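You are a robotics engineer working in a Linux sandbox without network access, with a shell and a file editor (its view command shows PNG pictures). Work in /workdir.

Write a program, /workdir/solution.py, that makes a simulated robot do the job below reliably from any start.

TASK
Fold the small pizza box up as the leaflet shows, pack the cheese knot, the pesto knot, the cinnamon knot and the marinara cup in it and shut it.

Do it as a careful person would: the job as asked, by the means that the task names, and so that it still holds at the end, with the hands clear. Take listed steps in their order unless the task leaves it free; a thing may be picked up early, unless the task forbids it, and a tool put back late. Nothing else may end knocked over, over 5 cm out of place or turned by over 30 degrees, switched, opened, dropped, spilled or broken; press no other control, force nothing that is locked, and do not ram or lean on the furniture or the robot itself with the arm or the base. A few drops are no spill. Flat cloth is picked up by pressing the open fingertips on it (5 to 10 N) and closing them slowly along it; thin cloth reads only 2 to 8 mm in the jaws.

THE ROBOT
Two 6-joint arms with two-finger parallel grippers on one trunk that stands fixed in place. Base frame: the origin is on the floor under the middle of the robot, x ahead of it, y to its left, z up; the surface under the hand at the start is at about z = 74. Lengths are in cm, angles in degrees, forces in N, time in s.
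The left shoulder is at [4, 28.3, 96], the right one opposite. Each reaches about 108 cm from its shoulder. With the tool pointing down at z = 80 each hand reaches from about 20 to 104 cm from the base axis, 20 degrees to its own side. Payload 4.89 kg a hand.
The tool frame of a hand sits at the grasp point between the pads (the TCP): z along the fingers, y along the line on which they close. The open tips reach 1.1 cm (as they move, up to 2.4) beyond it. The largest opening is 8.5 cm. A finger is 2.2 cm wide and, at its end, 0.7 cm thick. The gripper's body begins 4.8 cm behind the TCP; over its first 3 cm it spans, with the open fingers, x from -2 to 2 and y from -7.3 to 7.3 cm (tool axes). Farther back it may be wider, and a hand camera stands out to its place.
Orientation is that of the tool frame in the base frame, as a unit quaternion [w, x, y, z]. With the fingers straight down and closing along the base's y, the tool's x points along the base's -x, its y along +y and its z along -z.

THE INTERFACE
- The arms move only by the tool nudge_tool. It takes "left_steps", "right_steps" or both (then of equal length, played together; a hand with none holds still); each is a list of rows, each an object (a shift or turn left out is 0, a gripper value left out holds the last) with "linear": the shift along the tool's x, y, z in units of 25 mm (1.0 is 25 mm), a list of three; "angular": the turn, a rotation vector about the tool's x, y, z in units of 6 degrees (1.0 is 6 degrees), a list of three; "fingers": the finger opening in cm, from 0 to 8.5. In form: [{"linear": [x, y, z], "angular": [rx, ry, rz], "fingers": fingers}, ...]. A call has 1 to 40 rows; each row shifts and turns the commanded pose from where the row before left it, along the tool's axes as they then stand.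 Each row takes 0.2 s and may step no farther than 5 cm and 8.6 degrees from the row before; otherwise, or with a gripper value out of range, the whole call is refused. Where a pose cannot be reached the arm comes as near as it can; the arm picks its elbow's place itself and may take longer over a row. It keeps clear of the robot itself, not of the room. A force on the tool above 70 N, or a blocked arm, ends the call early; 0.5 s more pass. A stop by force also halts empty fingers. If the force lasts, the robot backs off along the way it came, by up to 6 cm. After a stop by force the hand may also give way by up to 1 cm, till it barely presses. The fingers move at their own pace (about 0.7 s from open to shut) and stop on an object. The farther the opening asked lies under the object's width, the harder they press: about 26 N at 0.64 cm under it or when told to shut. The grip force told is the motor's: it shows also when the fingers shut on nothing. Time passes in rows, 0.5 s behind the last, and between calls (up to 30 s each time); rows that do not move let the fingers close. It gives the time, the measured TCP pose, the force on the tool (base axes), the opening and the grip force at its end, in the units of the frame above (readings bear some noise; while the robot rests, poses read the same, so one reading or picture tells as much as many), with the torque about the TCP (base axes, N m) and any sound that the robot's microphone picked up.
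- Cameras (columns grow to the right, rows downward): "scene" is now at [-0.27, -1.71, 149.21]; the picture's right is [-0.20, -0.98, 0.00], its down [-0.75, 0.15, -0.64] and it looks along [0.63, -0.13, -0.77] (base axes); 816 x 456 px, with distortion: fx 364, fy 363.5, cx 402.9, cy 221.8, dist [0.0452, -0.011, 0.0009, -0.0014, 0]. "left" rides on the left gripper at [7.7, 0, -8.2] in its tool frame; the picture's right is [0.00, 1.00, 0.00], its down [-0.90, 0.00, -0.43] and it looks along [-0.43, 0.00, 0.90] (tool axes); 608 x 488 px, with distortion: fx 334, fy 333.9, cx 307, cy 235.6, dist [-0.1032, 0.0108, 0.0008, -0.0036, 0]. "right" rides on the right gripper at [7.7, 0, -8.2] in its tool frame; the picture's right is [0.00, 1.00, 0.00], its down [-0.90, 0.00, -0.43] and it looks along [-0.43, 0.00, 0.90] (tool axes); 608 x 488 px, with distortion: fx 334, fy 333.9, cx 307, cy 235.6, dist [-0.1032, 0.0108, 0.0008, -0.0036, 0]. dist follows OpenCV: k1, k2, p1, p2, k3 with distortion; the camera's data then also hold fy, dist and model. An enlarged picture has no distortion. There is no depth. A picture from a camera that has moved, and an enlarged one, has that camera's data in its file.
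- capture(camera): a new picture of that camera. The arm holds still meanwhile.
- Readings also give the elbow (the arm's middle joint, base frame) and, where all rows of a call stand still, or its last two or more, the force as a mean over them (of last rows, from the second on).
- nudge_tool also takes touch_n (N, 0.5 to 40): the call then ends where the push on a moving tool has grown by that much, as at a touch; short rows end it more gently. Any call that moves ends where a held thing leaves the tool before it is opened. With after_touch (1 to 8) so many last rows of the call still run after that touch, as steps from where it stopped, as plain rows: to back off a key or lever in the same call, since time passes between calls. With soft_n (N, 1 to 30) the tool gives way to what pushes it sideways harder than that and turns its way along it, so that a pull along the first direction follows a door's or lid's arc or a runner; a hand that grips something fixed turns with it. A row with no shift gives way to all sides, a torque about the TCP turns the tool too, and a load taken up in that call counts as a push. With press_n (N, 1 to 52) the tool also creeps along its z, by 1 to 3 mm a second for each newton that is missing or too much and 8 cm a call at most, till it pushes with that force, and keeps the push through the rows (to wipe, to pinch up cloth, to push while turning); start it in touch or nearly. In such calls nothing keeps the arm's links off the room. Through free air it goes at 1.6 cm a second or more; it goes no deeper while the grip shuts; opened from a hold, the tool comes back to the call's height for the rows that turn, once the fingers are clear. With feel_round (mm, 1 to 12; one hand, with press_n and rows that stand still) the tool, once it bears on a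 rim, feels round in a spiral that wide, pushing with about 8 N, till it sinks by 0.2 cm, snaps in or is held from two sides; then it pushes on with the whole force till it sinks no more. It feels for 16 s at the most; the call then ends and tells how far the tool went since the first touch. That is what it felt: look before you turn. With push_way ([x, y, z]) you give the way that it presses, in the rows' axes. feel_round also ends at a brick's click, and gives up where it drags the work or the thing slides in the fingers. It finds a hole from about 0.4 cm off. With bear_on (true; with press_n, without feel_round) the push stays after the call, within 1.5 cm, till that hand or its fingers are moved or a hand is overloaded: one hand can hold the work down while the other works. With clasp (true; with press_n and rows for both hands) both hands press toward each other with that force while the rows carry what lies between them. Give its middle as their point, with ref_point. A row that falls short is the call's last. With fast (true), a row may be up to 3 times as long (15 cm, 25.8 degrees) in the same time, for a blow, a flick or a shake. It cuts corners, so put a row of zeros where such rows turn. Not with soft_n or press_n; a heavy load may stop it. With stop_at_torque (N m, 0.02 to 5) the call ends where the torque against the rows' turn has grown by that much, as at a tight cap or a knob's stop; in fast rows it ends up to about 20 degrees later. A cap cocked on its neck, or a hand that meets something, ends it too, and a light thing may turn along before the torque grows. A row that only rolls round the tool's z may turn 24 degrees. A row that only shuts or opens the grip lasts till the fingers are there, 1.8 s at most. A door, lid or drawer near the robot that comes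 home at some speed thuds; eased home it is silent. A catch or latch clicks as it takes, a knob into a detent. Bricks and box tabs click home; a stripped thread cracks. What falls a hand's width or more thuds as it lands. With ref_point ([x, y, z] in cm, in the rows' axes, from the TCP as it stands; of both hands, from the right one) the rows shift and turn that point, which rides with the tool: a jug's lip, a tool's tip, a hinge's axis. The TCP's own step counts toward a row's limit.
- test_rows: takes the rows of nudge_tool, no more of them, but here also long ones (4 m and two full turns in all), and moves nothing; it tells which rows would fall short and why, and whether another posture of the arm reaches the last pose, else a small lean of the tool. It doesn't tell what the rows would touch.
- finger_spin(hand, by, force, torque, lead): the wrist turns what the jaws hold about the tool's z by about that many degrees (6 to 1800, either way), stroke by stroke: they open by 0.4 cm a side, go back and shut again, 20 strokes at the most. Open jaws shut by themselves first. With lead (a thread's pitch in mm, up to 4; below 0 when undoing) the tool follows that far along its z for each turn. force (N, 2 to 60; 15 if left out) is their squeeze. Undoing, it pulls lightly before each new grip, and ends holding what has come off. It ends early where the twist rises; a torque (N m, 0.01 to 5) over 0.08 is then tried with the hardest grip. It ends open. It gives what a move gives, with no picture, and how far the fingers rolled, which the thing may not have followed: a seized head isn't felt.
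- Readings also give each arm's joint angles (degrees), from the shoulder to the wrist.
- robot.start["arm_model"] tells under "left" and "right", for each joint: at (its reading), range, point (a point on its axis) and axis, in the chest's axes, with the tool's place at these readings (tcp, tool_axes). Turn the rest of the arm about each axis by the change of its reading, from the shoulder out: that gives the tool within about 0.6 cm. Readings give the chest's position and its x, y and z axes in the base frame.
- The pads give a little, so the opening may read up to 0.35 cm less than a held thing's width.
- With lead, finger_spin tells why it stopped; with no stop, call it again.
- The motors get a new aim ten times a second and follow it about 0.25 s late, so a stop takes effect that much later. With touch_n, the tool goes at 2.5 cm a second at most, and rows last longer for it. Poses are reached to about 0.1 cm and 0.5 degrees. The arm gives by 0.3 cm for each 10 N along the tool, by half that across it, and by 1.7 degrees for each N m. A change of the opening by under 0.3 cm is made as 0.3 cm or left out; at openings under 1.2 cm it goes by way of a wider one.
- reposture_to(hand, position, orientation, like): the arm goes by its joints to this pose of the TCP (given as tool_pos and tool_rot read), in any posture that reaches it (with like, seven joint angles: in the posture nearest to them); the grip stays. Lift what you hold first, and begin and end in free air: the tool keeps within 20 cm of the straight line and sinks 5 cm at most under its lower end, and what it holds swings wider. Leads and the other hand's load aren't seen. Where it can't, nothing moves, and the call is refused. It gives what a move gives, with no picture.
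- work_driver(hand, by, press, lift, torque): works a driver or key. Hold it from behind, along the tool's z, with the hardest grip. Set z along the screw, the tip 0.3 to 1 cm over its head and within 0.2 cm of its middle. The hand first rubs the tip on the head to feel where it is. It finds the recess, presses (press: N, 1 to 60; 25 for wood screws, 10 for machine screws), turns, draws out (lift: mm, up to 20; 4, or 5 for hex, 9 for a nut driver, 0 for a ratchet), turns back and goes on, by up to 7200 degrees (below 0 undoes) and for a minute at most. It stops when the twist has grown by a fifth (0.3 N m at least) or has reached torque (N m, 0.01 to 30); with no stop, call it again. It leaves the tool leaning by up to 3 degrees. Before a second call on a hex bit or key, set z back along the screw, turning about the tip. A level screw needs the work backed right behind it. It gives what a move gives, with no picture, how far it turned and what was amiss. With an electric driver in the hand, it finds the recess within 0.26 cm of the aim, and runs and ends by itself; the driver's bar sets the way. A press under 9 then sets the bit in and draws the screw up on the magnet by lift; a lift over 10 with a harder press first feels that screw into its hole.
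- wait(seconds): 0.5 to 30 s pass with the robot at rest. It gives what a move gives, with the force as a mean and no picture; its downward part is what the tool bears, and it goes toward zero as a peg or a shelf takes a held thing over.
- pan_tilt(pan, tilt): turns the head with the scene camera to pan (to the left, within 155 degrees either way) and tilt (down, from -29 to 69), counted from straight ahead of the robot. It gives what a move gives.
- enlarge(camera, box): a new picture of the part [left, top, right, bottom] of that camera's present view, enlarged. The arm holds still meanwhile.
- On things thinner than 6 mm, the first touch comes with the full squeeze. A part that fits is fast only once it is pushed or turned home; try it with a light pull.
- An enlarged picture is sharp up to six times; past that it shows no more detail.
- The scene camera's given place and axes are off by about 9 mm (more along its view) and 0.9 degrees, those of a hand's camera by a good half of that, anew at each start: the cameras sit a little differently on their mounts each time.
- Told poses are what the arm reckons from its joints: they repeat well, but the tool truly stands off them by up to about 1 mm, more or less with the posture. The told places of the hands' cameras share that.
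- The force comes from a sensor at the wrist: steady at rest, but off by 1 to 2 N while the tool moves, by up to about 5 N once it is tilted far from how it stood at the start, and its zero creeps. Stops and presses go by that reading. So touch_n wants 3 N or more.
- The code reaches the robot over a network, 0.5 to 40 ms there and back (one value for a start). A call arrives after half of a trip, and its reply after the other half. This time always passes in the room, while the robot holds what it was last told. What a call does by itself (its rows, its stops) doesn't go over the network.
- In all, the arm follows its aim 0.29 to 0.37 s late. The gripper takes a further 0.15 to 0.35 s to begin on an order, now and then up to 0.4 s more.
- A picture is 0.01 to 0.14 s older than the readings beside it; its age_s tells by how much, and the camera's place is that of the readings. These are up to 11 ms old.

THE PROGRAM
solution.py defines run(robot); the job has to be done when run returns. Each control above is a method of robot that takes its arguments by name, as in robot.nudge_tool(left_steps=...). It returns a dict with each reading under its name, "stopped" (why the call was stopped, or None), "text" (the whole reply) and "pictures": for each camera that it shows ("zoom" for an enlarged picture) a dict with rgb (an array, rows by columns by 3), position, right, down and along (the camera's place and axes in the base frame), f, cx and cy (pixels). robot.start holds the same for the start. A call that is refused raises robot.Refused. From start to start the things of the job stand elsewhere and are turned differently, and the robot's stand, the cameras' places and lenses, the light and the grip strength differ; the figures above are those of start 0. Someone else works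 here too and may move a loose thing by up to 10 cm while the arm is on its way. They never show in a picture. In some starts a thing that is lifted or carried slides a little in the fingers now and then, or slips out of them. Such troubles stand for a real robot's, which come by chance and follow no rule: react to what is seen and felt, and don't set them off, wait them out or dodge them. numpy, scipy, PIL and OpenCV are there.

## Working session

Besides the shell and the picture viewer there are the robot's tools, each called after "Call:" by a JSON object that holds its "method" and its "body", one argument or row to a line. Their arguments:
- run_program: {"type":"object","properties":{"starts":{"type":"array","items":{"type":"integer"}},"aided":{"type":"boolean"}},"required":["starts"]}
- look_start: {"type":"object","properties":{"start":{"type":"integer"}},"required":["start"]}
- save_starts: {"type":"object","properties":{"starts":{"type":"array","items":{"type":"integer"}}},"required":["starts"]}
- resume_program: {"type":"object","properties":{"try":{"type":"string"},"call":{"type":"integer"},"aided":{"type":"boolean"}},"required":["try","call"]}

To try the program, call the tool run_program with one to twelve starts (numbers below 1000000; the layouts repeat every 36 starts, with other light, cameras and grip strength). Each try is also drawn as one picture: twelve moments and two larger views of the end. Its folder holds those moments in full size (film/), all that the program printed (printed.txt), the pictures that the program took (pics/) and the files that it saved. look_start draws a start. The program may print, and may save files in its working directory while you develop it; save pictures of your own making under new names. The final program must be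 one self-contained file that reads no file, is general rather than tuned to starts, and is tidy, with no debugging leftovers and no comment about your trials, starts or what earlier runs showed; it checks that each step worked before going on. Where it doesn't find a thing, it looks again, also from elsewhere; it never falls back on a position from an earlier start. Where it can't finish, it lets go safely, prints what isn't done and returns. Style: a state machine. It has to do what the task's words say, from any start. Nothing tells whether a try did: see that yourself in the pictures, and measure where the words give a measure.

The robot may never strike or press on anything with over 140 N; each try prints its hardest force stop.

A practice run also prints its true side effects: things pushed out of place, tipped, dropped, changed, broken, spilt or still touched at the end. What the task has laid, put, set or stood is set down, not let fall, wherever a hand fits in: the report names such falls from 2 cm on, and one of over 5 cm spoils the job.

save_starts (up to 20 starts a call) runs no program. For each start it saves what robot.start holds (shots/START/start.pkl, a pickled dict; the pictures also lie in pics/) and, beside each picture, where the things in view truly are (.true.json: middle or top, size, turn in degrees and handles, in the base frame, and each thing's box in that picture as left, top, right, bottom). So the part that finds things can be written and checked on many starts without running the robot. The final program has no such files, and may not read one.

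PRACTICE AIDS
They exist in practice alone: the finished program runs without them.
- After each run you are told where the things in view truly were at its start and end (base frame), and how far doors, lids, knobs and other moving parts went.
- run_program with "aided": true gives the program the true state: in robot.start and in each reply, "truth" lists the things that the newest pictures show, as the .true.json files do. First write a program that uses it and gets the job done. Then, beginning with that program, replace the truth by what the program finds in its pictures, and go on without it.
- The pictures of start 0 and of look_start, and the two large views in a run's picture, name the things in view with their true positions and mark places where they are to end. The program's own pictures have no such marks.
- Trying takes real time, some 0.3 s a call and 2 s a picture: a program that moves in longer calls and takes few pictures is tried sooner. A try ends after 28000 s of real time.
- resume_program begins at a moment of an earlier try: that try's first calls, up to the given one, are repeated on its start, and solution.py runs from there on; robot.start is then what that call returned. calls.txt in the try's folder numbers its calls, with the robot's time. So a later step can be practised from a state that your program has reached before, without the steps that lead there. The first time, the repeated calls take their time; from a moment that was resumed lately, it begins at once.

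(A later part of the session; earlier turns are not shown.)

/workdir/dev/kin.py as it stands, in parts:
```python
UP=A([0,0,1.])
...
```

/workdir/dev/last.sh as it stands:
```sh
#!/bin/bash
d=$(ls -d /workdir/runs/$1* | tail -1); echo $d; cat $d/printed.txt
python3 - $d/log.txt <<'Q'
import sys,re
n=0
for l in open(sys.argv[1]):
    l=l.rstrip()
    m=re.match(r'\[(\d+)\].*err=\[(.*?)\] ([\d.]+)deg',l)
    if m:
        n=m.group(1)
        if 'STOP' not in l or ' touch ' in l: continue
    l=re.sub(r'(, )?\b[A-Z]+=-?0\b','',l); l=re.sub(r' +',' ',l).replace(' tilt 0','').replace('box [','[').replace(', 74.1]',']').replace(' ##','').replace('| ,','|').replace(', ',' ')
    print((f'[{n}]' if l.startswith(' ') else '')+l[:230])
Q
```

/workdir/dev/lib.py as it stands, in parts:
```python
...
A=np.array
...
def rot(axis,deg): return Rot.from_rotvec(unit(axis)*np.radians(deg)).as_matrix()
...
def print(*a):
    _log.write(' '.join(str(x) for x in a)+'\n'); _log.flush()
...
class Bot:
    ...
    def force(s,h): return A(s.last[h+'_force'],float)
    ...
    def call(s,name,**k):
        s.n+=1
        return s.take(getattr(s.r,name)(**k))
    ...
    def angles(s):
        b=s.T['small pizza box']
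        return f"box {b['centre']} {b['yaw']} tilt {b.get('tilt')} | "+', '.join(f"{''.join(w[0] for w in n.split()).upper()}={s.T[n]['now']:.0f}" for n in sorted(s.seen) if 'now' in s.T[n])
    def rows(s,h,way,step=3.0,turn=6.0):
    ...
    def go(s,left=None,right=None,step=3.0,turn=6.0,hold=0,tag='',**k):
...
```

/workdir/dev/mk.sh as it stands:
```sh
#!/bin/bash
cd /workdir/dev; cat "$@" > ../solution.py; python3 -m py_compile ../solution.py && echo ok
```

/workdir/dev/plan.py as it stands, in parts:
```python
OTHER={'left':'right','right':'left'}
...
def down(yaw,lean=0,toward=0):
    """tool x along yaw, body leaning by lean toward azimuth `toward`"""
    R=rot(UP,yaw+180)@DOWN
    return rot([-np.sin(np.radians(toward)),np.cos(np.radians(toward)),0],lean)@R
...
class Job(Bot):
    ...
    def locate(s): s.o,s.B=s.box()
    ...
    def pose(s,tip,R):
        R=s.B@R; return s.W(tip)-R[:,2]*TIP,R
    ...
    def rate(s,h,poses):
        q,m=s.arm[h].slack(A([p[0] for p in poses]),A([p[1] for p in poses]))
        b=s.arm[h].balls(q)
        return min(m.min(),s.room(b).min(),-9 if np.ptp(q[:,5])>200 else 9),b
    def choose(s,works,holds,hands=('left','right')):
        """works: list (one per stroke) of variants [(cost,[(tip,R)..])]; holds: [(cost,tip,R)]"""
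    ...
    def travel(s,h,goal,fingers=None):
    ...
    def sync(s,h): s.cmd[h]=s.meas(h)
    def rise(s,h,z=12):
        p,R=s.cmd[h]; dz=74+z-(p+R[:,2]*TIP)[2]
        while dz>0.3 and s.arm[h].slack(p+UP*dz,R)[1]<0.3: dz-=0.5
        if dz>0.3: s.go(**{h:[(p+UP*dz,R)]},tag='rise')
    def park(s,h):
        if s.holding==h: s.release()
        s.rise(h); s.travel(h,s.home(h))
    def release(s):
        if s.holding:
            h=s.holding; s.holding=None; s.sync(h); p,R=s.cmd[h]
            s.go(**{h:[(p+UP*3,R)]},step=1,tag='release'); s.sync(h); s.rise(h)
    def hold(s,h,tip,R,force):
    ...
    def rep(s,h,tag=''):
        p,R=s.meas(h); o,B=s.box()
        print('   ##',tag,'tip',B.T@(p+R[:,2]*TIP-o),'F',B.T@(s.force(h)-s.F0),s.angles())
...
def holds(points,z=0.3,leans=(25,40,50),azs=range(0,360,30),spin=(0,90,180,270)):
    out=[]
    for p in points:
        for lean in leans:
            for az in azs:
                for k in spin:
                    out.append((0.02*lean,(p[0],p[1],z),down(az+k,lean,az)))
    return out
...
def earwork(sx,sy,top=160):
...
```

Call:
{"method": "resume_program", "body": {
  "try": "024_start13",
  "call": 83,
  "aided": true
}}

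```text
start 13: the program ran to its end; ended at 407 s after 77 calls; force stops 0; side effects: none; picture: runs/030_start13/film.png
truly, at the start (base frame, cm): small pizza box middle [72.6, -3.1, 74.1], turned -162.0 degrees; cheese knot middle [60.9, 28.3, 75.7], turned 111.0 degrees; small pizza box inside top [72.7, -3.3, 74.3], turned -162.0 degrees; pesto knot middle [57.9, 36.1, 75.7], turned 161.0 degrees; cinnamon knot middle [53.1, 25.3, 75.7], turned -149.0 degrees; marinara cup middle [50.0, 33.1, 75.7], turned 111.0 degrees; small pizza box right side middle [61.5, -6.7, 74.1], turned to 0.0 degrees (shut 90.0, open 0.0); order tray middle [55.5, 30.7, 74.6], turned 111.0 degrees; small pizza box right front ear middle [57.8, 5.0, 74.1], turned to -0.0 degrees (shut 90.0, open 0.0); small pizza box right back ear middle [65.2, -18.3, 74.1], turned to 0.0 degrees (shut 90.0, open 0.0); small pizza box front wall middle [68.9, 8.5, 74.1], turned to -0.0 degrees (shut 90.0, open 0.0); small pizza box wall top middle [68.1, 11.3, 74.1], turned to -0.0 degrees (shut 90.0, open 0.0); small pizza box back wall middle [76.3, -14.8, 74.1], turned to -0.0 degrees (shut 90.0, open 0.0); small pizza box inner wall middle [67.2, 14.0, 74.1], turned to 0.0 degrees (shut 90.0, open 0.0); small pizza box right lid wing middle [69.8, -29.5, 74.1], turned to 0.0 degrees (shut 90.0, open 0.0); small pizza box left side middle [83.8, 0.4, 74.1], turned to -0.0 degrees (shut 90.0, open 0.0)
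truly, at the end (base frame, cm): small pizza box middle [62.1, 6.8, 74.2], turned -143.0 degrees; cheese knot middle [60.9, 28.3, 75.7], turned 111.0 degrees; small pizza box inside top [62.2, 6.7, 74.3], turned -143.0 degrees; pesto knot middle [57.9, 36.1, 75.7], turned 161.0 degrees; cinnamon knot middle [53.1, 25.3, 75.7], turned -149.0 degrees; marinara cup middle [50.0, 33.1, 75.7], turned 111.0 degrees; order tray middle [55.5, 30.7, 74.6], turned 111.0 degrees; small pizza box wall top middle [56.4, 14.3, 79.2], turned to 92.7 degrees (shut 90.0, open 0.0); small pizza box front wall middle [56.2, 14.5, 76.7], turned to 89.5 degrees (shut 90.0, open 0.0); small pizza box inner wall middle [56.6, 14.0, 76.7], turned to 86.5 degrees (shut 90.0, open 0.0); small pizza box right front ear middle [51.5, 10.5, 76.7], turned to 89.6 degrees (shut 90.0, open 0.0); small pizza box right lid wing middle [70.1, -17.6, 76.1], turned to 96.6 degrees (shut 90.0, open 0.0)
truly, parts that move: small pizza box right side turns from 90 (shut) to 0 (open) degrees: 0 at the start, 0 to 90.1 on the way, 90.1 at the end; small pizza box right front ear turns from 90 (shut) to 0 (open) degrees: -0 at the start, -0 to 95.5 on the way, 89.6 at the end; small pizza box right back ear turns from 90 (shut) to 0 (open) degrees: 0 at the start, 0 to 78 on the way, 77.8 at the end; small pizza box front wall turns from 90 (shut) to 0 (open) degrees: -0 at the start, -0 to 90.5 on the way, 89.5 at the end; small pizza box wall top turns from 90 (shut) to 0 (open) degrees: -0 at the start, -0 to 97.3 on the way, 92.7 at the end; small pizza box back wall turns from 90 (shut) to 0 (open) degrees: -0 at the start, -0.2 to -0 on the way, -0 at the end; small pizza box inner wall turns from 90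 (shut) to 0 (open) degrees: 0 at the start, 0 to 106.6 on the way, 86.5 at the end; small pizza box right lid wing turns from 90 (shut) to 0 (open) degrees: 0 at the start, 0 to 166.2 on the way, 96.6 at the end
```

```bash
cd /workdir; dev/last.sh 030 | tail -n +13 | sed -E 's/ (LBE|RBE|LFE|RFE|LS|RS)=[0-9]+//g'
```

```text
[15] squeeze op 2.5 gf 13.7 tip [ 0. -9.94 2.31] F [ 0.62 2.11 18.5 ] [70.6 -1.7] -161.0 | FW=90 IW=107 WT=74
[18] above tip [ 0.04 -9.18 6.49] F [-0.29 -0.53 -0.1 ] [70.6 -1.8 74.2] -161.0 | FW=90 IW=100 WT=79
[19] ['heard: click click']
[19] press tip [ 0.04 -9.01 5.31] F [ 5.95 -2.68 27.3 ] [70.6 -1.8] -161.0 | FW=90 IW=85 WT=94
[21] up tip [-0.03 -9.18 6.4 ] F [ 0.06 -0.44 0.1 ] [70.5 -1.7 74.2] -161.0 | FW=90 IW=85 WT=94
[23] pinch op 1.0 tip [ 0.05 -9.32 2.91] F [ 0.09 -0.35 0.8 ] [70.6 -1.8 74.2] -161.0 | FW=90 IW=86 WT=94
[24] carried tip [-0.02 -9.3 2.94] F [ 0.44 -0.08 0.1 ] [62.0 7.0 74.2] -143.0 | FW=90 IW=86 WT=94
[25] let tip [-0.03 -9.3 2.94] F [ 0.08 -0.06 0.4 ] [62.0 7.0 74.2] -143.0 | FW=90 IW=86 WT=93
[26] up tip [ 0.06 -9.33 11.91] F [-0.08 -0.44 0.5 ] [62.0 7.0 74.2] -143.0 | FW=90 IW=86 WT=93
choose 1.3117179233607261 right hold (-2 20 0.3) z [ 0.32 0.56 -0.77] x [0.38 0.66 0.64] work [(array([ 0. 0. -1.]) array([ 1. -0. 0.]))]
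[33] table tip [14.91 25.46 -0.28] F [0.06 0.08 0. ] [62.1 7.0 74.2] -143.0 | IW=86
[34] push tip [13.89 25.49 -0.29] F [21.47 4.23 3.9 ] [62.3 7.0 74.2] -143.0 | IW=86
[35] lift tip [13.65 25.36 2.1 ] F [19.53 4.54 4.8 ] [62.3 7.1 74.2] -142.0 | IW=86 RLW=34
[36] off tip [15.42 25.08 -0.1 ] F [ 0.23 0.46 -0.3 ] [62.3 7.1 74.2] -142.0 | IW=86 RLW=12
[37] over tip [ 6.76 25.44 1.07] F [ 3.15 -0.68 2.5 ] [62.3 7.0 74.2] -142.0 | IW=86 RLW=166
[37] over tip [ 6.76 25.44 1.05] F [ 2.74 -0.87 2.6 ] [62.3 7.0 74.2] -142.0 | IW=86 RLW=166
[39] back tip [12.27 25.42 3.95] F [-0.47 0.37 -0.7 ] [62.3 7.0 74.2] -142.0 | IW=86 RLW=97
choose -0.4159556801586064 right hold (2 20 0.3) z [ 0.32 0.56 -0.77] x [0.38 0.66 0.64] work [(array([ 0. 0. -1.]) array([-1. 0. 0.]))]
[49] table tip [-14.91 25.54 0.03] F [-0.66 1.27 4.1 ] [61.9 6.8 74.2] -142.0 | IW=86 RLW=97
[50] push tip [-14.19 25.37 0.37] F [-27.95 5.28 0.6 ] [62.0 6.8 74.2] -143.0 | IW=86 LLW=4 RLW=97
[51] lift tip [-13.27 25.28 2.84] F [-15.47 4.4 5.1 ] [62.0 6.7 74.2] -143.0 | IW=86 LLW=41 RLW=97
[52] off tip [-15.09 25.08 0.16] F [-0.26 -0.18 0.3 ] [62.0 6.7 74.2] -143.0 | IW=86 LLW=16 RLW=97
[53] over tip [-7.05 25.46 1.53] F [-2.96 -0.77 3.4 ] [62.0 6.7 74.2] -143.0 | IW=86 LLW=157 RLW=97
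[53] over tip [-7.03 25.46 1.5 ] F [-2.86 -0.47 3.1 ] [62.0 6.7 74.2] -143.0 | IW=86 LLW=158 RLW=97
[55] back tip [-12.33 25.49 4.31] F [-0.08 0.06 -0.2 ] [62.0 6.7 74.2] -143.0 | IW=86 LLW=92 RLW=97
choose 0.5586805640389068 right hold (0 20 0.3) z [ 0. 0.64 -0.77] x [0. 0.77 0.64] work [(array([ 0. 0. -1.]) array([0. 1. 0.]))]
[65] table tip [ 0.03 39.27 0.01] F [ 2.34 -0.89 6.9 ] [62.1 6.8 74.2] -143.0 | IW=86 LLW=92 RLW=97
[66] push tip [-0.02 38.32 0.25] F [-1.07 22.84 -0.2 ] [62.1 6.8 74.2] -143.0 | IW=86 LLW=92 LF=3 RLW=97
[67] lift tip [-0.03 37.36 2.8 ] F [ 1.71 15.24 7.2 ] [62.1 6.8 74.2] -143.0 | IW=86 LLW=92 LF=40 RLW=97
[68] off tip [-0.08 39.04 0.16] F [-0.18 -0.24 0.1 ] [62.1 6.8 74.2] -143.0 | IW=86 LLW=92 LF=15 RLW=97
[69] over tip [-0.08 31.34 1.4 ] F [ 0.5 -0. 4. ] [62.1 6.8 74.2] -143.0 | IW=86 LLW=92 LF=158 RLW=97
[69] over tip [-0.09 31.33 1.37] F [0.56 0.08 3.5 ] [62.1 6.8 74.2] -143.0 | IW=86 LLW=92 LF=159 RLW=97
[71] back tip [-0.05 36.73 4.2 ] F [-0.06 -0.08 0.2 ] [62.1 6.8 74.2] -143.0 | IW=86 LLW=92 LF=92 RLW=97
wall 259.0156660079956
```

```bash
cd /workdir; ls runs | tail -3; tail -5 runs/030_start13/calls.txt; ls runs/030_start13/pics runs/030_start13/film
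```

```text
028_start13
029_start13
030_start13
156 395.0 s nudge_tool
157 396.4 s nudge_tool
158 401.3 s nudge_tool
159 406.9 s nudge_tool
160 406.9 s enlarge
runs/030_start13/film:
00_227s.png
01_239s.png
02_253s.png
03_267s.png
04_282s.png
05_298s.png
06_315s.png
07_332s.png
08_351s.png
09_370s.png
10_391s.png
11_407s.png

runs/030_start13/pics:
198_zoom.json
198_zoom.png
```

View /workdir/runs/030_start13/film.png

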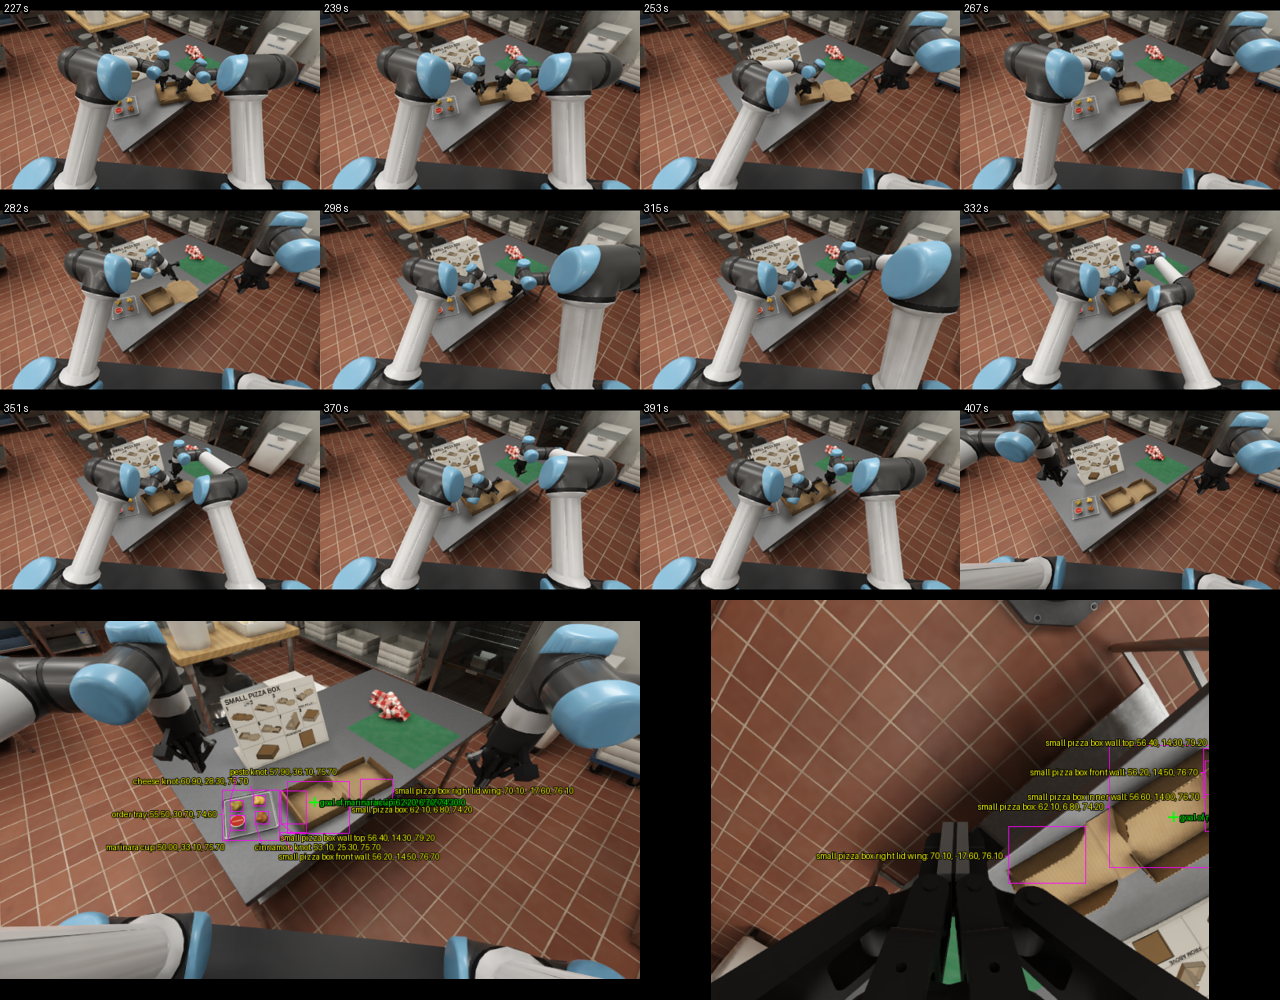

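```bash
cd /workdir/dev; cat >> plan.py <<'Q'
def corner(b,l,r=18.35):
    b,T=np.radians([b,b+l]); return A([0,9.65+5.1*np.cos(b)+r*np.cos(T),0.15+5.1*np.sin(b)+r*np.sin(T)])
def best(s,h,variants):
    sc=[s.rate(h,[s.pose(*p[:2]) for p in v])[0] for v in variants]; print('best',np.round(sc,1)); return variants[int(np.argmax(sc))]
def raise_lid(s,h):
    s.locate(); X=[1,0,0]
    s.hold(OTHER[h],(0,-1,0.3),down(90,30,-90),20); s.locate()
    V=[]
    for k in(0,180):
        V.append([(corner(.68*T,.32*T)+rot(X,T)@A([0,0,1.8]),rot(X,T)@down(k)) for T in np.linspace(0,40,9)])
    path=best(s,h,V); tip,R=path[0]
    s.rise(h); s.travel(h,s.pose(tip+UP*9,R),3); s.sync(h); s.F0=s.force(h)
    s.go(**{h:[s.pose(tip,R)]}); s.go(**{h:[s.cmd[h]+(0,)]},hold=4); s.rep(h,'pinch %.1f'%s.last[h+'_opening'])
    s.go(**{h:[s.pose(*p) for p in path]},hold=8); s.rep(h,'lifted')
    s.go(**{h:[s.pose(*p) for p in path[:1:-1]]}); s.rep(h,'lowered')
    s.go(**{h:[s.cmd[h]+(3,)]},hold=3); s.rep(h,'let')
    p,R=s.cmd[h]; s.go(**{h:[(p-R[:,2]*5,R)]}); s.rep(h,'off')
    R=down(90); Y=A([0,1.,0])
    s.travel(h,s.pose([0,35.5,11],R),0); s.sync(h)
    s.go(**{h:[s.pose([0,35.5,0.6],R)]}); s.rep(h,'behind')
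    for Ts in((10,15,20,26,32),(40,50,60),(70,80,90)):
        s.go(**{h:[s.pose(corner(.58*T,.42*T)+Y*1.25-UP*2.6,R) for T in Ts]},step=1.5); s.rep(h,'T%d'%Ts[-1])
    R=down(90,35,90)
    for y,z in((13.9,18),(13.4,10),(12.6,6),(10.6,4.3)):
        s.go(**{h:[s.pose([0,y,z],R)]},step=1.5); s.rep(h,'slide')
    s.call('wait',seconds=4); s.rep(h,'held')
    s.call('enlarge',camera='scene',box=[300,150,560,290])
    s.go(**{h:[s.pose([0,14,5],R),s.pose([0,24,12],R),s.pose([0,26,26],R)]},step=2); s.rep(h,'out')
    s.release(); s.park(OTHER[h]); s.park(h); s.rep(h,'rest')
    s.call('enlarge',camera='scene',box=[300,150,560,290])
Q
cat > e9.py <<'Q'

def run(robot):
    s=Job(robot); s.locate(); t0=time.time(); s.F0=A([0,0,0.])
    raise_lid(s,'right')
Q
sed -i "s/''.join(w\[0\] for w in n.split()).upper()/''.join(w[0] for w in n.split()).upper()/" lib.py
./mk.sh lib.py kin.py plan.py e9.py
```

```text
ok
```

Call:
{"method": "resume_program", "body": {
  "try": "030_start13",
  "call": 159,
  "aided": true
}}

```text
start 13: the program ran to its end; ended at 471 s after 28 calls; force stops 0; side effects: none; picture: runs/031_start13/film.png
truly, at the start (base frame, cm): small pizza box middle [72.6, -3.1, 74.1], turned -162.0 degrees; cheese knot middle [60.9, 28.3, 75.7], turned 111.0 degrees; small pizza box inside top [72.7, -3.3, 74.3], turned -162.0 degrees; pesto knot middle [57.9, 36.1, 75.7], turned 161.0 degrees; cinnamon knot middle [53.1, 25.3, 75.7], turned -149.0 degrees; marinara cup middle [50.0, 33.1, 75.7], turned 111.0 degrees; small pizza box right side middle [61.5, -6.7, 74.1], turned to 0.0 degrees (shut 90.0, open 0.0); order tray middle [55.5, 30.7, 74.6], turned 111.0 degrees; small pizza box right front ear middle [57.8, 5.0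, 74.1], turned to -0.0 degrees (shut 90.0, open 0.0); small pizza box right back ear middle [65.2, -18.3, 74.1], turned to 0.0 degrees (shut 90.0, open 0.0); small pizza box front wall middle [68.9, 8.5, 74.1], turned to -0.0 degrees (shut 90.0, open 0.0); small pizza box wall top middle [68.1, 11.3, 74.1], turned to -0.0 degrees (shut 90.0, open 0.0); small pizza box back wall middle [76.3, -14.8, 74.1], turned to -0.0 degrees (shut 90.0, open 0.0); small pizza box inner wall middle [67.2, 14.0, 74.1], turned to 0.0 degrees (shut 90.0, open 0.0); small pizza box right lid wing middle [69.8, -29.5, 74.1], turned to 0.0 degrees (shut 90.0, open 0.0); small pizza box left side middle [83.8, 0.4, 74.1], turned to -0.0 degrees (shut 90.0, open 0.0)
truly, at the end (base frame, cm): small pizza box middle [62.2, 6.8, 74.1], turned -142.0 degrees; cheese knot middle [60.9, 28.3, 75.7], turned 111.0 degrees; small pizza box inside top [62.3, 6.6, 74.3], turned -142.0 degrees; pesto knot middle [57.9, 36.1, 75.7], turned 161.0 degrees; cinnamon knot middle [53.1, 25.3, 75.7], turned -149.0 degrees; marinara cup middle [50.0, 33.1, 75.7], turned 111.0 degrees; order tray middle [55.5, 30.7, 74.6], turned 111.0 degrees; small pizza box wall top middle [56.5, 14.2, 79.2], turned to 91.8 degrees (shut 90.0, open 0.0); small pizza box front wall middle [56.3, 14.5, 76.7], turned to 89.4 degrees (shut 90.0, open 0.0); small pizza box inner wall middle [56.7, 13.9, 76.7], turned to 87.4 degrees (shut 90.0, open 0.0); small pizza box right front ear middle [51.5, 10.4, 76.7], turned to 89.6 degrees (shut 90.0, open 0.0); small pizza box right lid wing middle [69.3, -16.4, 79.8], turned to 96.5 degrees (shut 90.0, open 0.0)
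truly, parts that move: small pizza box right side turns from 90 (shut) to 0 (open) degrees: 0 at the start, 0 to 90.1 on the way, 89.3 at the end; small pizza box right front ear turns from 90 (shut) to 0 (open) degrees: -0 at the start, -0 to 95.5 on the way, 89.6 at the end; small pizza box right back ear turns from 90 (shut) to 0 (open) degrees: 0 at the start, 0 to 78.1 on the way, 78 at the end; small pizza box front wall turns from 90 (shut) to 0 (open) degrees: -0 at the start, -0 to 90.5 on the way, 89.4 at the end; small pizza box wall top turns from 90 (shut) to 0 (open) degrees: -0 at the start, -0 to 97.3 on the way, 91.8 at the end; small pizza box back wall turns from 90 (shut) to 0 (open) degrees: -0 at the start, -0.2 to 0.7 on the way, 0.7 at the end; small pizza box inner wall turns from 90 (shut) to 0 (open) degrees: 0 at the start, 0 to 106.6 on the way, 87.4 at the end; small pizza box right lid wing turns from 90 (shut) to 0 (open) degrees: 0 at the start, 0 to 166.2 on the way, 96.5 at the end
```

```bash
cd /workdir; dev/last.sh 031 | sed -E 's/ (LFE|RFE|LS|RS|IW|FW|WT)=[0-9]+//g'
```

```text
/workdir/runs/031_start13
best [7.9 3.3]
[7] pinch 0.3 tip [-0. 32.99 1.92] F [-0.41 -3.2 0.3 ] [62.1 6.8] -143.0 | LF=90 RLW=96
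[8] lifted tip [ 0.05 26.72 15.53] F [-1.58 -7.08 -6.4 ] [62.2 6.7] -143.0 | L=26 LF=85 RLW=96
[9] lowered tip [-0.02 32.29 5.79] F [-1.79 -3.04 -0.2 ] [62.2 6.7] -143.0 | L=9 LF=88 RLW=96
[10] let tip [ 0. 32.28 5.71] F [-0.3 -0.4 -0.2] [62.2 6.7] -143.0 | L=8 LF=88 RLW=96
[11] off tip [-0.04 31.41 10.72] F [-0.06 -0.08 -0.3 ] [62.2 6.7] -143.0 | L=8 LF=88 RBE=78
[13] behind tip [-0.01 35.36 0.61] F [-0.44 0.08 0.5 ] [62.2 6.7] -143.0 | L=8 LF=88 RBE=78
[14] T32 tip [ 0.11 31.35 8.97] F [1.07 4.08 1.7 ] [62.2 6.8] -143.0 | L=24 LF=89 RLW=96
[15] T60 tip [ 0.07 24.21 16.35] F [ 0.26 0.68 -0.3 ] [62.2 6.8] -143.0 | L=48 LF=89 RLW=96
[16] T90 tip [ 0.14 13.95 19.87] F [-0.24 0.18 0.2 ] [62.2 6.8] -143.0 | LBE=78 RBE=78
[17] slide tip [ 0.14 13.87 18. ] F [-0.5 0. -0.7] [62.2 6.8] -143.0 | LBE=78 RBE=78
[18] slide tip [ 0.06 13.34 10.01] F [-0.34 -0.12 -0.7 ] [62.2 6.8] -143.0 | L=24 RBE=78
[19] slide tip [ 0.14 12.55 5.99] F [-0.68 -0.24 -0.4 ] [62.2 6.8] -143.0 | LBE=78 RBE=78
[20] slide tip [ 0.15 10.55 4.22] F [-0.14 -0.02 0. ] [62.2 6.8] -143.0 | LBE=78 RBE=78
[20] held tip [ 0.13 10.57 4.24] F [-0.34 -0.12 -0.2 ] [62.2 6.8] -143.0 | LBE=78 RBE=78
[23] out tip [ 0.08 25.95 26.03] F [-0.38 -0.34 -0.8 ] [62.2 6.8] -143.0 | BW=1 LBE=78 RBE=78
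[27] rest tip [38.75 21.43 31.57] F [ 0.1 -0.2 0.2] [62.2 6.8] -142.0 | RLW=96
```

```bash
cd /workdir/dev; cat >> plan.py <<'Q'
def ears2(s):
    s.locate(); sy=1
    h,hold,paths=s.choose([earwork(sx,sy,166) for sx in(1,-1)],holds([(0,-y*sy) for y in(0,2)],leans=(20,30),spin=(180,)))
    s.hold(OTHER[h],*hold,20); s.locate()
    for path in paths:
        path=path[8:]
        s.rise(h); s.travel(h,s.pose(path[0][0]+UP*8,path[0][1]),0); s.F0=s.force(h); s.sync(h)
        s.go(**{h:[s.pose(*p) for p in path]},step=2,hold=14);s.rep(h,'ear')
        s.go(**{h:[s.pose(*p) for p in path[::-2]]},step=2)
        s.rise(h); s.rep(h,'up')
Q
cat > e9.py <<'Q'

def run(robot):
    s=Job(robot); s.locate(); t0=time.time(); s.F0=A([0,0,0.])
    ears2(s); raise_lid(s,'right')
Q
./mk.sh lib.py kin.py plan.py e9.py
```

```text
ok
```

Call:
{"method": "resume_program", "body": {
  "try": "030_start13",
  "call": 159,
  "aided": true
}}

```text
start 13: the program ran to its end; ended at 517 s after 43 calls; force stops 0; side effects: none; picture: runs/032_start13/film.png
truly, at the start (base frame, cm): small pizza box middle [72.6, -3.1, 74.1], turned -162.0 degrees; cheese knot middle [60.9, 28.3, 75.7], turned 111.0 degrees; small pizza box inside top [72.7, -3.3, 74.3], turned -162.0 degrees; pesto knot middle [57.9, 36.1, 75.7], turned 161.0 degrees; cinnamon knot middle [53.1, 25.3, 75.7], turned -149.0 degrees; marinara cup middle [50.0, 33.1, 75.7], turned 111.0 degrees; small pizza box right side middle [61.5, -6.7, 74.1], turned to 0.0 degrees (shut 90.0, open 0.0); order tray middle [55.5, 30.7, 74.6], turned 111.0 degrees; small pizza box right front ear middle [57.8, 5.0, 74.1], turned to -0.0 degrees (shut 90.0, open 0.0); small pizza box right back ear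 middle [65.2, -18.3, 74.1], turned to 0.0 degrees (shut 90.0, open 0.0); small pizza box front wall middle [68.9, 8.5, 74.1], turned to -0.0 degrees (shut 90.0, open 0.0); small pizza box wall top middle [68.1, 11.3, 74.1], turned to -0.0 degrees (shut 90.0, open 0.0); small pizza box back wall middle [76.3, -14.8, 74.1], turned to -0.0 degrees (shut 90.0, open 0.0); small pizza box inner wall middle [67.2, 14.0, 74.1], turned to 0.0 degrees (shut 90.0, open 0.0); small pizza box right lid wing middle [69.8, -29.5, 74.1], turned to 0.0 degrees (shut 90.0, open 0.0); small pizza box left side middle [83.8, 0.4, 74.1], turned to -0.0 degrees (shut 90.0, open 0.0)
truly, at the end (base frame, cm): small pizza box middle [62.2, 6.9, 74.1], turned -143.0 degrees; cheese knot middle [60.9, 28.3, 75.7], turned 111.0 degrees; small pizza box inside top [62.3, 6.7, 74.3], turned -143.0 degrees; pesto knot middle [57.9, 36.1, 75.7], turned 161.0 degrees; cinnamon knot middle [53.1, 25.3, 75.7], turned -149.0 degrees; marinara cup middle [50.0, 33.1, 75.7], turned 111.0 degrees; order tray middle [55.5, 30.7, 74.6], turned 111.0 degrees; small pizza box wall top middle [56.5, 14.3, 79.2], turned to 92.7 degrees (shut 90.0, open 0.0); small pizza box right lid wing middle [66.1, -12.2, 86.3], turned to 96.5 degrees (shut 90.0, open 0.0); small pizza box front wall middle [56.3, 14.6, 76.7], turned to 89.5 degrees (shut 90.0, open 0.0); small pizza box inner wall middle [56.7, 14.0, 76.7], turned to 86.5 degrees (shut 90.0, open 0.0); small pizza box right front ear middle [51.5, 10.5, 76.7], turned to 89.6 degrees (shut 90.0, open 0.0); small pizza box lid flap middle [75.8, -10.9, 93.5], turned to 91.1 degrees (shut 90.0, open 0.0)
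truly, parts that move: small pizza box right side turns from 90 (shut) to 0 (open) degrees: 0 at the start, 0 to 90.1 on the way, 90.1 at the end; small pizza box right front ear turns from 90 (shut) to 0 (open) degrees: -0 at the start, -0 to 89.6 on the way, 89.6 at the end; small pizza box right back ear turns from 90 (shut) to 0 (open) degrees: 0 at the start, 0 to 165.1 on the way, 93.6 at the end; small pizza box front wall turns from 90 (shut) to 0 (open) degrees: -0 at the start, -0 to 89.5 on the way, 89.5 at the end; small pizza box wall top turns from 90 (shut) to 0 (open) degrees: -0 at the start, -0 to 92.7 on the way, 92.7 at the end; small pizza box back wall turns from 90 (shut) to 0 (open) degrees: -0 at the start, -0 to 88.8 on the way, 38.8 at the end; small pizza box inner wall turns from 90 (shut) to 0 (open) degrees: 0 at the start, 0 to 86.5 on the way, 86.5 at the end; small pizza box right lid wing turns from 90 (shut) to 0 (open) degrees: 0 at the start, 0 to 96.6 on the way, 96.5 at the end
```

```bash
cd /workdir; dev/last.sh 032 | sed -E 's/ (LFE|RFE|LS|RS|IW|FW|WT)=[0-9]+//g'
```

```text
/workdir/runs/032_start13
choose 1.1659847379349721 right hold (0 -2 0.3) z [ 0.25 0.43 -0.87] x [0.43 0.75 0.5 ] work [(array([ 0. 0. -1.]) array([-1. 0. 0.])) (array([ 0. 0. -1.]) array([0. 1. 0.]))]
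[6] ear tip [6.8 5.94 2.23] F [-1.12 0.34 0.1 ] [62.1 6.8] -143.0 | LBE=78 RBE=165 RLW=96
[8] up tip [ 6.72 12.53 11.96] F [-0.54 0.28 -0.3 ] [62.1 6.8] -143.0 | LBE=78 RBE=94 RLW=96
[11] ear tip [-7.15 6.02 2.27] F [ 0.38 -0.16 -0.6 ] [62.1 6.8] -143.0 | LBE=170 LLW=92 RBE=94
[13] up tip [-6.75 12.69 12.1 ] F [-0.28 -0.04 -0.4 ] [62.1 6.8] -143.0 | LBE=96 LLW=92 RBE=94
best [7.9 3.3]
[22] pinch 0.3 tip [ 0.08 32.96 1.92] F [-0.48 -2.14 0.4 ] [62.2 6.8] -143.0 | LBE=96 LLW=92 LF=89 RBE=94 RLW=96
[23] lifted tip [ 0.51 27.02 15.59] F [ 0.7 0.09 -0.7 ] [62.2 6.8] -142.0 | LBE=96 LLW=92 L=12 LF=90 RBE=94 RLW=96
[24] lowered tip [ 0.62 32.38 5.74] F [-3.26 -0.76 0.1 ] [62.2 6.8] -142.0 | LBE=96 LLW=92 LF=90 RBE=94 RLW=96
[25] let tip [ 0.1 32.37 5.76] F [-1.1 0.2 0.5] [62.2 6.8] -143.0 | LBE=96 LLW=92 L=-1 LF=90 RBE=94 RLW=96
[26] off tip [-0. 31.5 10.7] F [-0.32 0.24 0.1 ] [62.2 6.8] -143.0 | BW=6 LBE=96 L=-1 LF=90 RBE=94 RLW=96
[28] behind tip [-0.01 35.37 0.58] F [-0.12 0.34 0.6 ] [62.2 6.8] -143.0 | LBE=96 LLW=92 L=-1 LF=90 RBE=94 RLW=96
[29] T32 tip [ 0.04 31.65 9.24] F [-0.98 11. 5. ] [62.2 6.8] -143.0 | LBE=96 LLW=92 L=14 LF=91 RBE=94 RLW=96
[30] T60 tip [ 0.15 24.28 16.37] F [-0.84 1.88 0.4 ] [62.2 6.9] -143.0 | LBE=96 LLW=92 L=29 LF=91 RBE=94 RLW=96
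[31] T90 tip [ 0.09 14.02 20.02] F [0.14 1.52 0.1 ] [62.2 6.9] -143.0 | LBE=96 LLW=92 L=40 LF=91 RBE=94 RLW=96
[32] slide tip [ 0.07 13.88 18.02] F [-0.64 0.98 0.6 ] [62.2 6.9] -143.0 | LBE=96 LLW=92 L=37 LF=91 RBE=94 RLW=96
[33] slide tip [ 0.07 13.48 10.02] F [-1.08 1.56 0.9 ] [62.2 6.9] -143.0 | BW=56 LLW=92 L=35 LF=91 RBE=94 RLW=96
[34] slide tip [ 0.1 12.76 6.03] F [-0.43 3.08 1.9 ] [62.2 6.9] -143.0 | BW=64 LBE=96 LLW=92 L=29 RBE=94 RLW=96
[35] slide tip [ 0.13 10.71 4.65] F [0.27 3.18 9.4 ] [62.2 6.9] -143.0 | BW=88 LBE=96 LLW=92 L=20 RBE=94 RLW=96
[35] held tip [ 0.12 10.69 4.65] F [-0.01 2.64 9.7 ] [62.2 6.9] -143.0 | BW=89 LBE=96 LLW=92 L=20 RBE=94 RLW=96
[38] out tip [ 0.15 26.11 25.98] F [-0.46 0.22 -0.1 ] [62.2 6.9] -143.0 | BW=39 LBE=96 LF=91 RBE=94
[42] rest tip [38.35 22.32 31.65] F [-0.7 0.4 0.2] [62.2 6.9] -143.0 | LF=91 RLW=96
```

```bash
cd /workdir/dev; cat >> plan.py <<'Q'
def shut(s,h):
    s.locate(); g=OTHER[h]; Y=A([0,1.,0])
    Rg=down(-90,20,-90); c,n=np.cos(np.radians(20)),np.sin(np.radians(20))
    edge=A([0,-8.3,5.35+1.5*n/c]); tip=edge-1.1*A([0,c,n])
    print('holder',s.rate(g,[s.pose(tip,Rg)])[0])
    s.travel(g,s.pose(tip+UP*8,Rg),0); s.sync(g); s.go(**{g:[s.pose(tip+UP*.8,Rg)]})
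    s.go(**{g:[s.pose(tip-UP*1,Rg)]},touch_n=4,step=0.3,tag='touch')
    s.go(**{g:[s.cmd[g]]},hold=5,press_n=12,bear_on=True,push_way=list(Rg.T@-UP),tag='press'); s.holding=g; s.F0=0; s.rep(g,'holder'); s.locate()
    R=down(90); s.travel(h,s.pose([0,31,24],R),0); s.sync(h); s.go(**{h:[s.pose([0,30,12.5],R)]}); s.F0=s.force(h); s.rep(h,'behind')
    s.go(**{h:[s.pose(corner(b,l)+Y*1.25-UP*2.8,R) for b,l in((40,10),(47,16),(54,21),(62,28))]},step=1.5); s.rep(h,'90')
    def at(T,r=15.5):
        b=np.interp(T,[90,105,117,133,149,163],[62,70,76,81,86,89]); lean=np.interp(T,[90,150],[0,15]); t=np.radians(T)
        R=down(90,lean,90)
        return s.pose(corner(b,T-b,r)+0.15*A([0,np.sin(t),-np.cos(t)])+1.1*R[:,0],R)
    for Ts in((100,110,120),(130,140,150),(155,160),(163,),(166,),(169,),(172,)):
        s.go(**{h:[at(T) for T in Ts]},step=1); s.rep(h,'T%d'%Ts[-1])
    s.call('capture',camera=h)
    s.holding=None; s.sync(g); p,Rm=s.cmd[g]; s.go(**{g:[(p+UP*1.5,Rm),(p+s.B@A([0,-8,8]),Rm)]}); s.rep(h,'alone')
    for T in(175,178,180,182,184):
        s.go(**{h:[at(T)]},step=0.5,hold=2); s.rep(h,'T%d'%T)
    s.call('wait',seconds=3)
    s.go(**{h:[at(180),at(170)]},step=0.5,hold=2); s.rep(h,'eased')
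    s.rise(h,25); s.rep(h,'free'); s.park(g); s.park(h); s.call('wait',seconds=5); s.rep(h,'rest')
    s.call('enlarge',camera='scene',box=[300,150,560,290])
Q
cat > e9.py <<'Q'

def run(robot):
    s=Job(robot); s.locate(); t0=time.time(); s.F0=A([0,0,0.])
    shut(s,'right')
Q
./mk.sh lib.py kin.py plan.py e9.py; tail -3 ../runs/032_start13/calls.txt
```

```text
ok
200 510.8 s nudge_tool
201 516.5 s nudge_tool
202 516.5 s enlarge
```

Call:
{"method": "resume_program", "body": {
  "try": "032_start13",
  "call": 201,
  "aided": true
}}

```text
start 13: the program ran to its end; ended at 573 s after 28 calls; force stops 0; side effects: none; picture: runs/033_start13/film.png
truly, at the start (base frame, cm): small pizza box middle [72.6, -3.1, 74.1], turned -162.0 degrees; cheese knot middle [60.9, 28.3, 75.7], turned 111.0 degrees; small pizza box inside top [72.7, -3.3, 74.3], turned -162.0 degrees; pesto knot middle [57.9, 36.1, 75.7], turned 161.0 degrees; cinnamon knot middle [53.1, 25.3, 75.7], turned -149.0 degrees; marinara cup middle [50.0, 33.1, 75.7], turned 111.0 degrees; small pizza box right side middle [61.5, -6.7, 74.1], turned to 0.0 degrees (shut 90.0, open 0.0); order tray middle [55.5, 30.7, 74.6], turned 111.0 degrees; small pizza box right front ear middle [57.8, 5.0, 74.1], turned to -0.0 degrees (shut 90.0, open 0.0); small pizza box right back ear middle [65.2, -18.3, 74.1], turned to 0.0 degrees (shut 90.0, open 0.0); small pizza box front wall middle [68.9, 8.5, 74.1], turned to -0.0 degrees (shut 90.0, open 0.0); small pizza box wall top middle [68.1, 11.3, 74.1], turned to -0.0 degrees (shut 90.0, open 0.0); small pizza box back wall middle [76.3, -14.8, 74.1], turned to -0.0 degrees (shut 90.0, open 0.0); small pizza box inner wall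 middle [67.2, 14.0, 74.1], turned to 0.0 degrees (shut 90.0, open 0.0); small pizza box right lid wing middle [69.8, -29.5, 74.1], turned to 0.0 degrees (shut 90.0, open 0.0); small pizza box left side middle [83.8, 0.4, 74.1], turned to -0.0 degrees (shut 90.0, open 0.0)
truly, at the end (base frame, cm): small pizza box middle [62.2, 6.9, 74.1], turned -143.0 degrees; cheese knot middle [60.9, 28.3, 75.7], turned 111.0 degrees; small pizza box inside top [62.3, 6.8, 74.3], turned -143.0 degrees; pesto knot middle [57.9, 36.1, 75.7], turned 161.0 degrees; cinnamon knot middle [53.1, 25.3, 75.7], turned -149.0 degrees; marinara cup middle [50.0, 33.1, 75.7], turned 111.0 degrees; small pizza box lid flap middle [58.9, 11.2, 88.6], turned to 91.6 degrees (shut 90.0, open 0.0); order tray middle [55.5, 30.7, 74.6], turned 111.0 degrees; small pizza box wall top middle [56.5, 14.3, 79.2], turned to 92.7 degrees (shut 90.0, open 0.0); small pizza box front wall middle [56.3, 14.6, 76.7], turned to 89.5 degrees (shut 90.0, open 0.0); small pizza box inner wall middle [56.8, 14.0, 76.7], turned to 86.5 degrees (shut 90.0, open 0.0); small pizza box right front ear middle [51.6, 10.5, 76.7], turned to 89.6 degrees (shut 90.0, open 0.0); small pizza box left lid wing middle [70.0, 10.9, 83.4], turned to 91.5 degrees (shut 90.0, open 0.0); small pizza box lid middle [64.1, 4.4, 84.8], turned to 60.5 degrees (shut 90.0, open 0.0); small pizza box right lid wing middle [56.4, 0.5, 83.4], turned to 96.4 degrees (shut 90.0, open 0.0)
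truly, parts that move: small pizza box right side turns from 90 (shut) to 0 (open) degrees: 0 at the start, 0 to 90.1 on the way, 90.1 at the end; small pizza box right front ear turns from 90 (shut) to 0 (open) degrees: -0 at the start, -0 to 89.6 on the way, 89.6 at the end; small pizza box right back ear turns from 90 (shut) to 0 (open) degrees: 0 at the start, 0 to 165.1 on the way, 93.6 at the end; small pizza box front wall turns from 90 (shut) to 0 (open) degrees: -0 at the start, -0 to 90.1 on the way, 89.5 at the end; small pizza box wall top turns from 90 (shut) to 0 (open) degrees: -0 at the start, -0 to 92.7 on the way, 92.7 at the end; small pizza box back wall turns from 90 (shut) to 0 (open) degrees: -0 at the start, -0 to 90.6 on the way, 82.1 at the end; small pizza box inner wall turns from 90 (shut) to 0 (open) degrees: 0 at the start, 0 to 86.5 on the way, 86.5 at the end; small pizza box right lid wing turns from 90 (shut) to 0 (open) degrees: 0 at the start, 0 to 96.6 on the way, 96.4 at the end
```

```bash
cd /workdir; dev/last.sh 033 | sed -E 's/ (LFE|RFE|IW|FW|WT|LBE|RBE)=[0-9]+//g'
```

```text
/workdir/runs/033_start13
holder 9
[4] holder tip [-0.02 -9.24 5.47] F [ 0.83 -2.88 11.6 ] [62.2 6.9] -143.0 | BW=39 LLW=92 LS=90 L=16 RS=90
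[6] behind tip [ 0.05 30.06 12.5 ] F [0. 0. 0.] [62.2 6.9] -143.0 | LLW=92 LS=90 L=16 LF=91 RLW=96 RS=90
[7] 90 tip [-0.01 13.37 20.19] F [ 0.38 0.34 -0.6 ] [62.2 6.9 74.2] -143.0 | BW=66 LLW=92 LS=90 L=22 LF=91 RLW=96 RS=90
[8] T120 tip [ 0. 4.31 18.37] F [ 0.06 0.08 -0.1 ] [62.2 6.9] -143.0 | BW=88 LLW=92 LS=90 L=30 LF=91 RLW=96 RS=90
[9] T150 tip [ 0.01 -2.19 12.73] F [-0.24 0.68 0.2 ] [62.2 6.9] -143.0 | BW=91 LLW=92 LS=90 L=59 LF=91 RLW=96 RS=90
[10] T160 tip [ 0.01 -3.49 10.36] F [0.5 1.5 0.9] [62.2 6.9 74.2] -143.0 | BW=91 LLW=92 LS=90 L=69 LF=95 RLW=96 RS=90
[11] T163 tip [ 0.02 -3.88 9.61] F [-0.24 1.18 1.3 ] [62.2 6.9] -143.0 | BW=91 LLW=92 LS=90 L=72 LF=102 RLW=96 RS=90
[12] T166 tip [-0.01 -4.1 8.83] F [-0.14 0.48 0.3 ] [62.2 6.9] -143.0 | BW=91 LLW=92 LS=90 L=75 LF=105 RLW=96 RS=90
[13] T169 tip [ 0.01 -4.23 8. ] F [0.52 0.36 1.4 ] [62.2 6.9] -143.0 | BW=91 LLW=92 LS=90 L=79 LF=107 RLW=96 RS=90
[14] T172 tip [ 0. -4.33 7.28] F [-0.36 1.02 2.8 ] [62.2 6.9] -143.0 | BW=91 LLW=92 LS=90 L=82 LF=112 RLW=96 RS=90
[16] alone tip [ 0.02 -4.37 7.19] F [0.28 0.04 0.5 ] [62.2 6.9] -143.0 | BW=90 LLW=92 LS=90 L=83 LF=95 RLW=96 RS=90
[17] T175 tip [-0.03 -4.47 6.41] F [ 0.12 -0.84 0.6 ] [62.2 6.9] -143.0 | BW=91 LLW=92 LS=90 L=86 LF=93 RLW=96 RS=90
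[18] T178 tip [-0.03 -4.48 5.61] F [-0.34 -0.62 0. ] [62.2 6.9] -143.0 | BW=91 LLW=92 LS=90 L=90 LF=92 RLW=96 RS=90
[19] T180 tip [ 0.01 -4.51 5.21] F [ 0.9 -0.3 3.7] [62.2 6.9] -143.0 | BW=91 LLW=92 LS=90 L=92 LF=92 RLW=96 RS=90
[20] T182 tip [ 0.02 -4.5 5.17] F [ 4.14 -0.99 14.2 ] [62.2 6.9] -143.0 | BW=91 LLW=92 LS=90 L=92 LF=92 RLW=96 RS=90
[21] T184 tip [-0. -4.5 5.18] F [ 7.4 -1.32 25.3 ] [62.2 6.9] -143.0 | BW=90 LLW=92 LS=90 L=92 LF=92 RLW=96 RS=90
[23] eased tip [ 0.05 -4.24 7.64] F [ 0.24 -0.68 -0.3 ] [62.2 6.9] -143.0 | BW=87 LLW=92 LS=90 L=84 LF=92 RLW=96 RS=90
[24] free tip [-0.01 -4.29 24.97] F [ 0.08 -0.56 -0.6 ] [62.2 6.9] -143.0 | BW=82 LLW=92 LS=90 L=60 LF=92 RLW=96 RS=90
[26] rest tip [38.28 22.39 31.46] F [ 0.18 -0.76 0. ] [62.2 6.9] -143.0 | LLW=92 L=60 LF=92 RLW=96
```

```bash
cd /workdir/dev; sed -n '218,226p' ../runs/033_start13/calls.txt
cat > e9.py <<'Q'

def run(robot):
    s=Job(robot); s.locate(); t0=time.time(); h='right'; s.F0=A([0,0,0.])
    p,R=s.cmd[h]; s.rep(h,'start')
    for w in(15,15,30,30):
        t=time.time(); s.call('wait',seconds=w); print('waited',w,time.time()-t)
        s.go(**{h:[(p+UP*8,R)]},step=1,hold=6); s.rep(h,'free'); print([(n,s.T[n]['now']) for n in('lid','back wall','lid flap') if n in s.seen])
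        s.go(**{h:[(p-UP*.5,R)]},step=1); s.rep(h,'down')
    s.go(**{h:[(p+UP*18,R)]},step=1,hold=6); s.call('wait',seconds=30); s.call('capture',camera='scene'); s.rep(h,'free')
Q
./mk.sh lib.py kin.py plan.py e9.py
```

```text
218 546.0 s nudge_tool
219 547.4 s nudge_tool
220 548.9 s nudge_tool
221 550.3 s nudge_tool
222 551.7 s nudge_tool
223 555.2 s wait
224 558.1 s nudge_tool
225 559.9 s nudge_tool
226 562.4 s nudge_tool
ok
```

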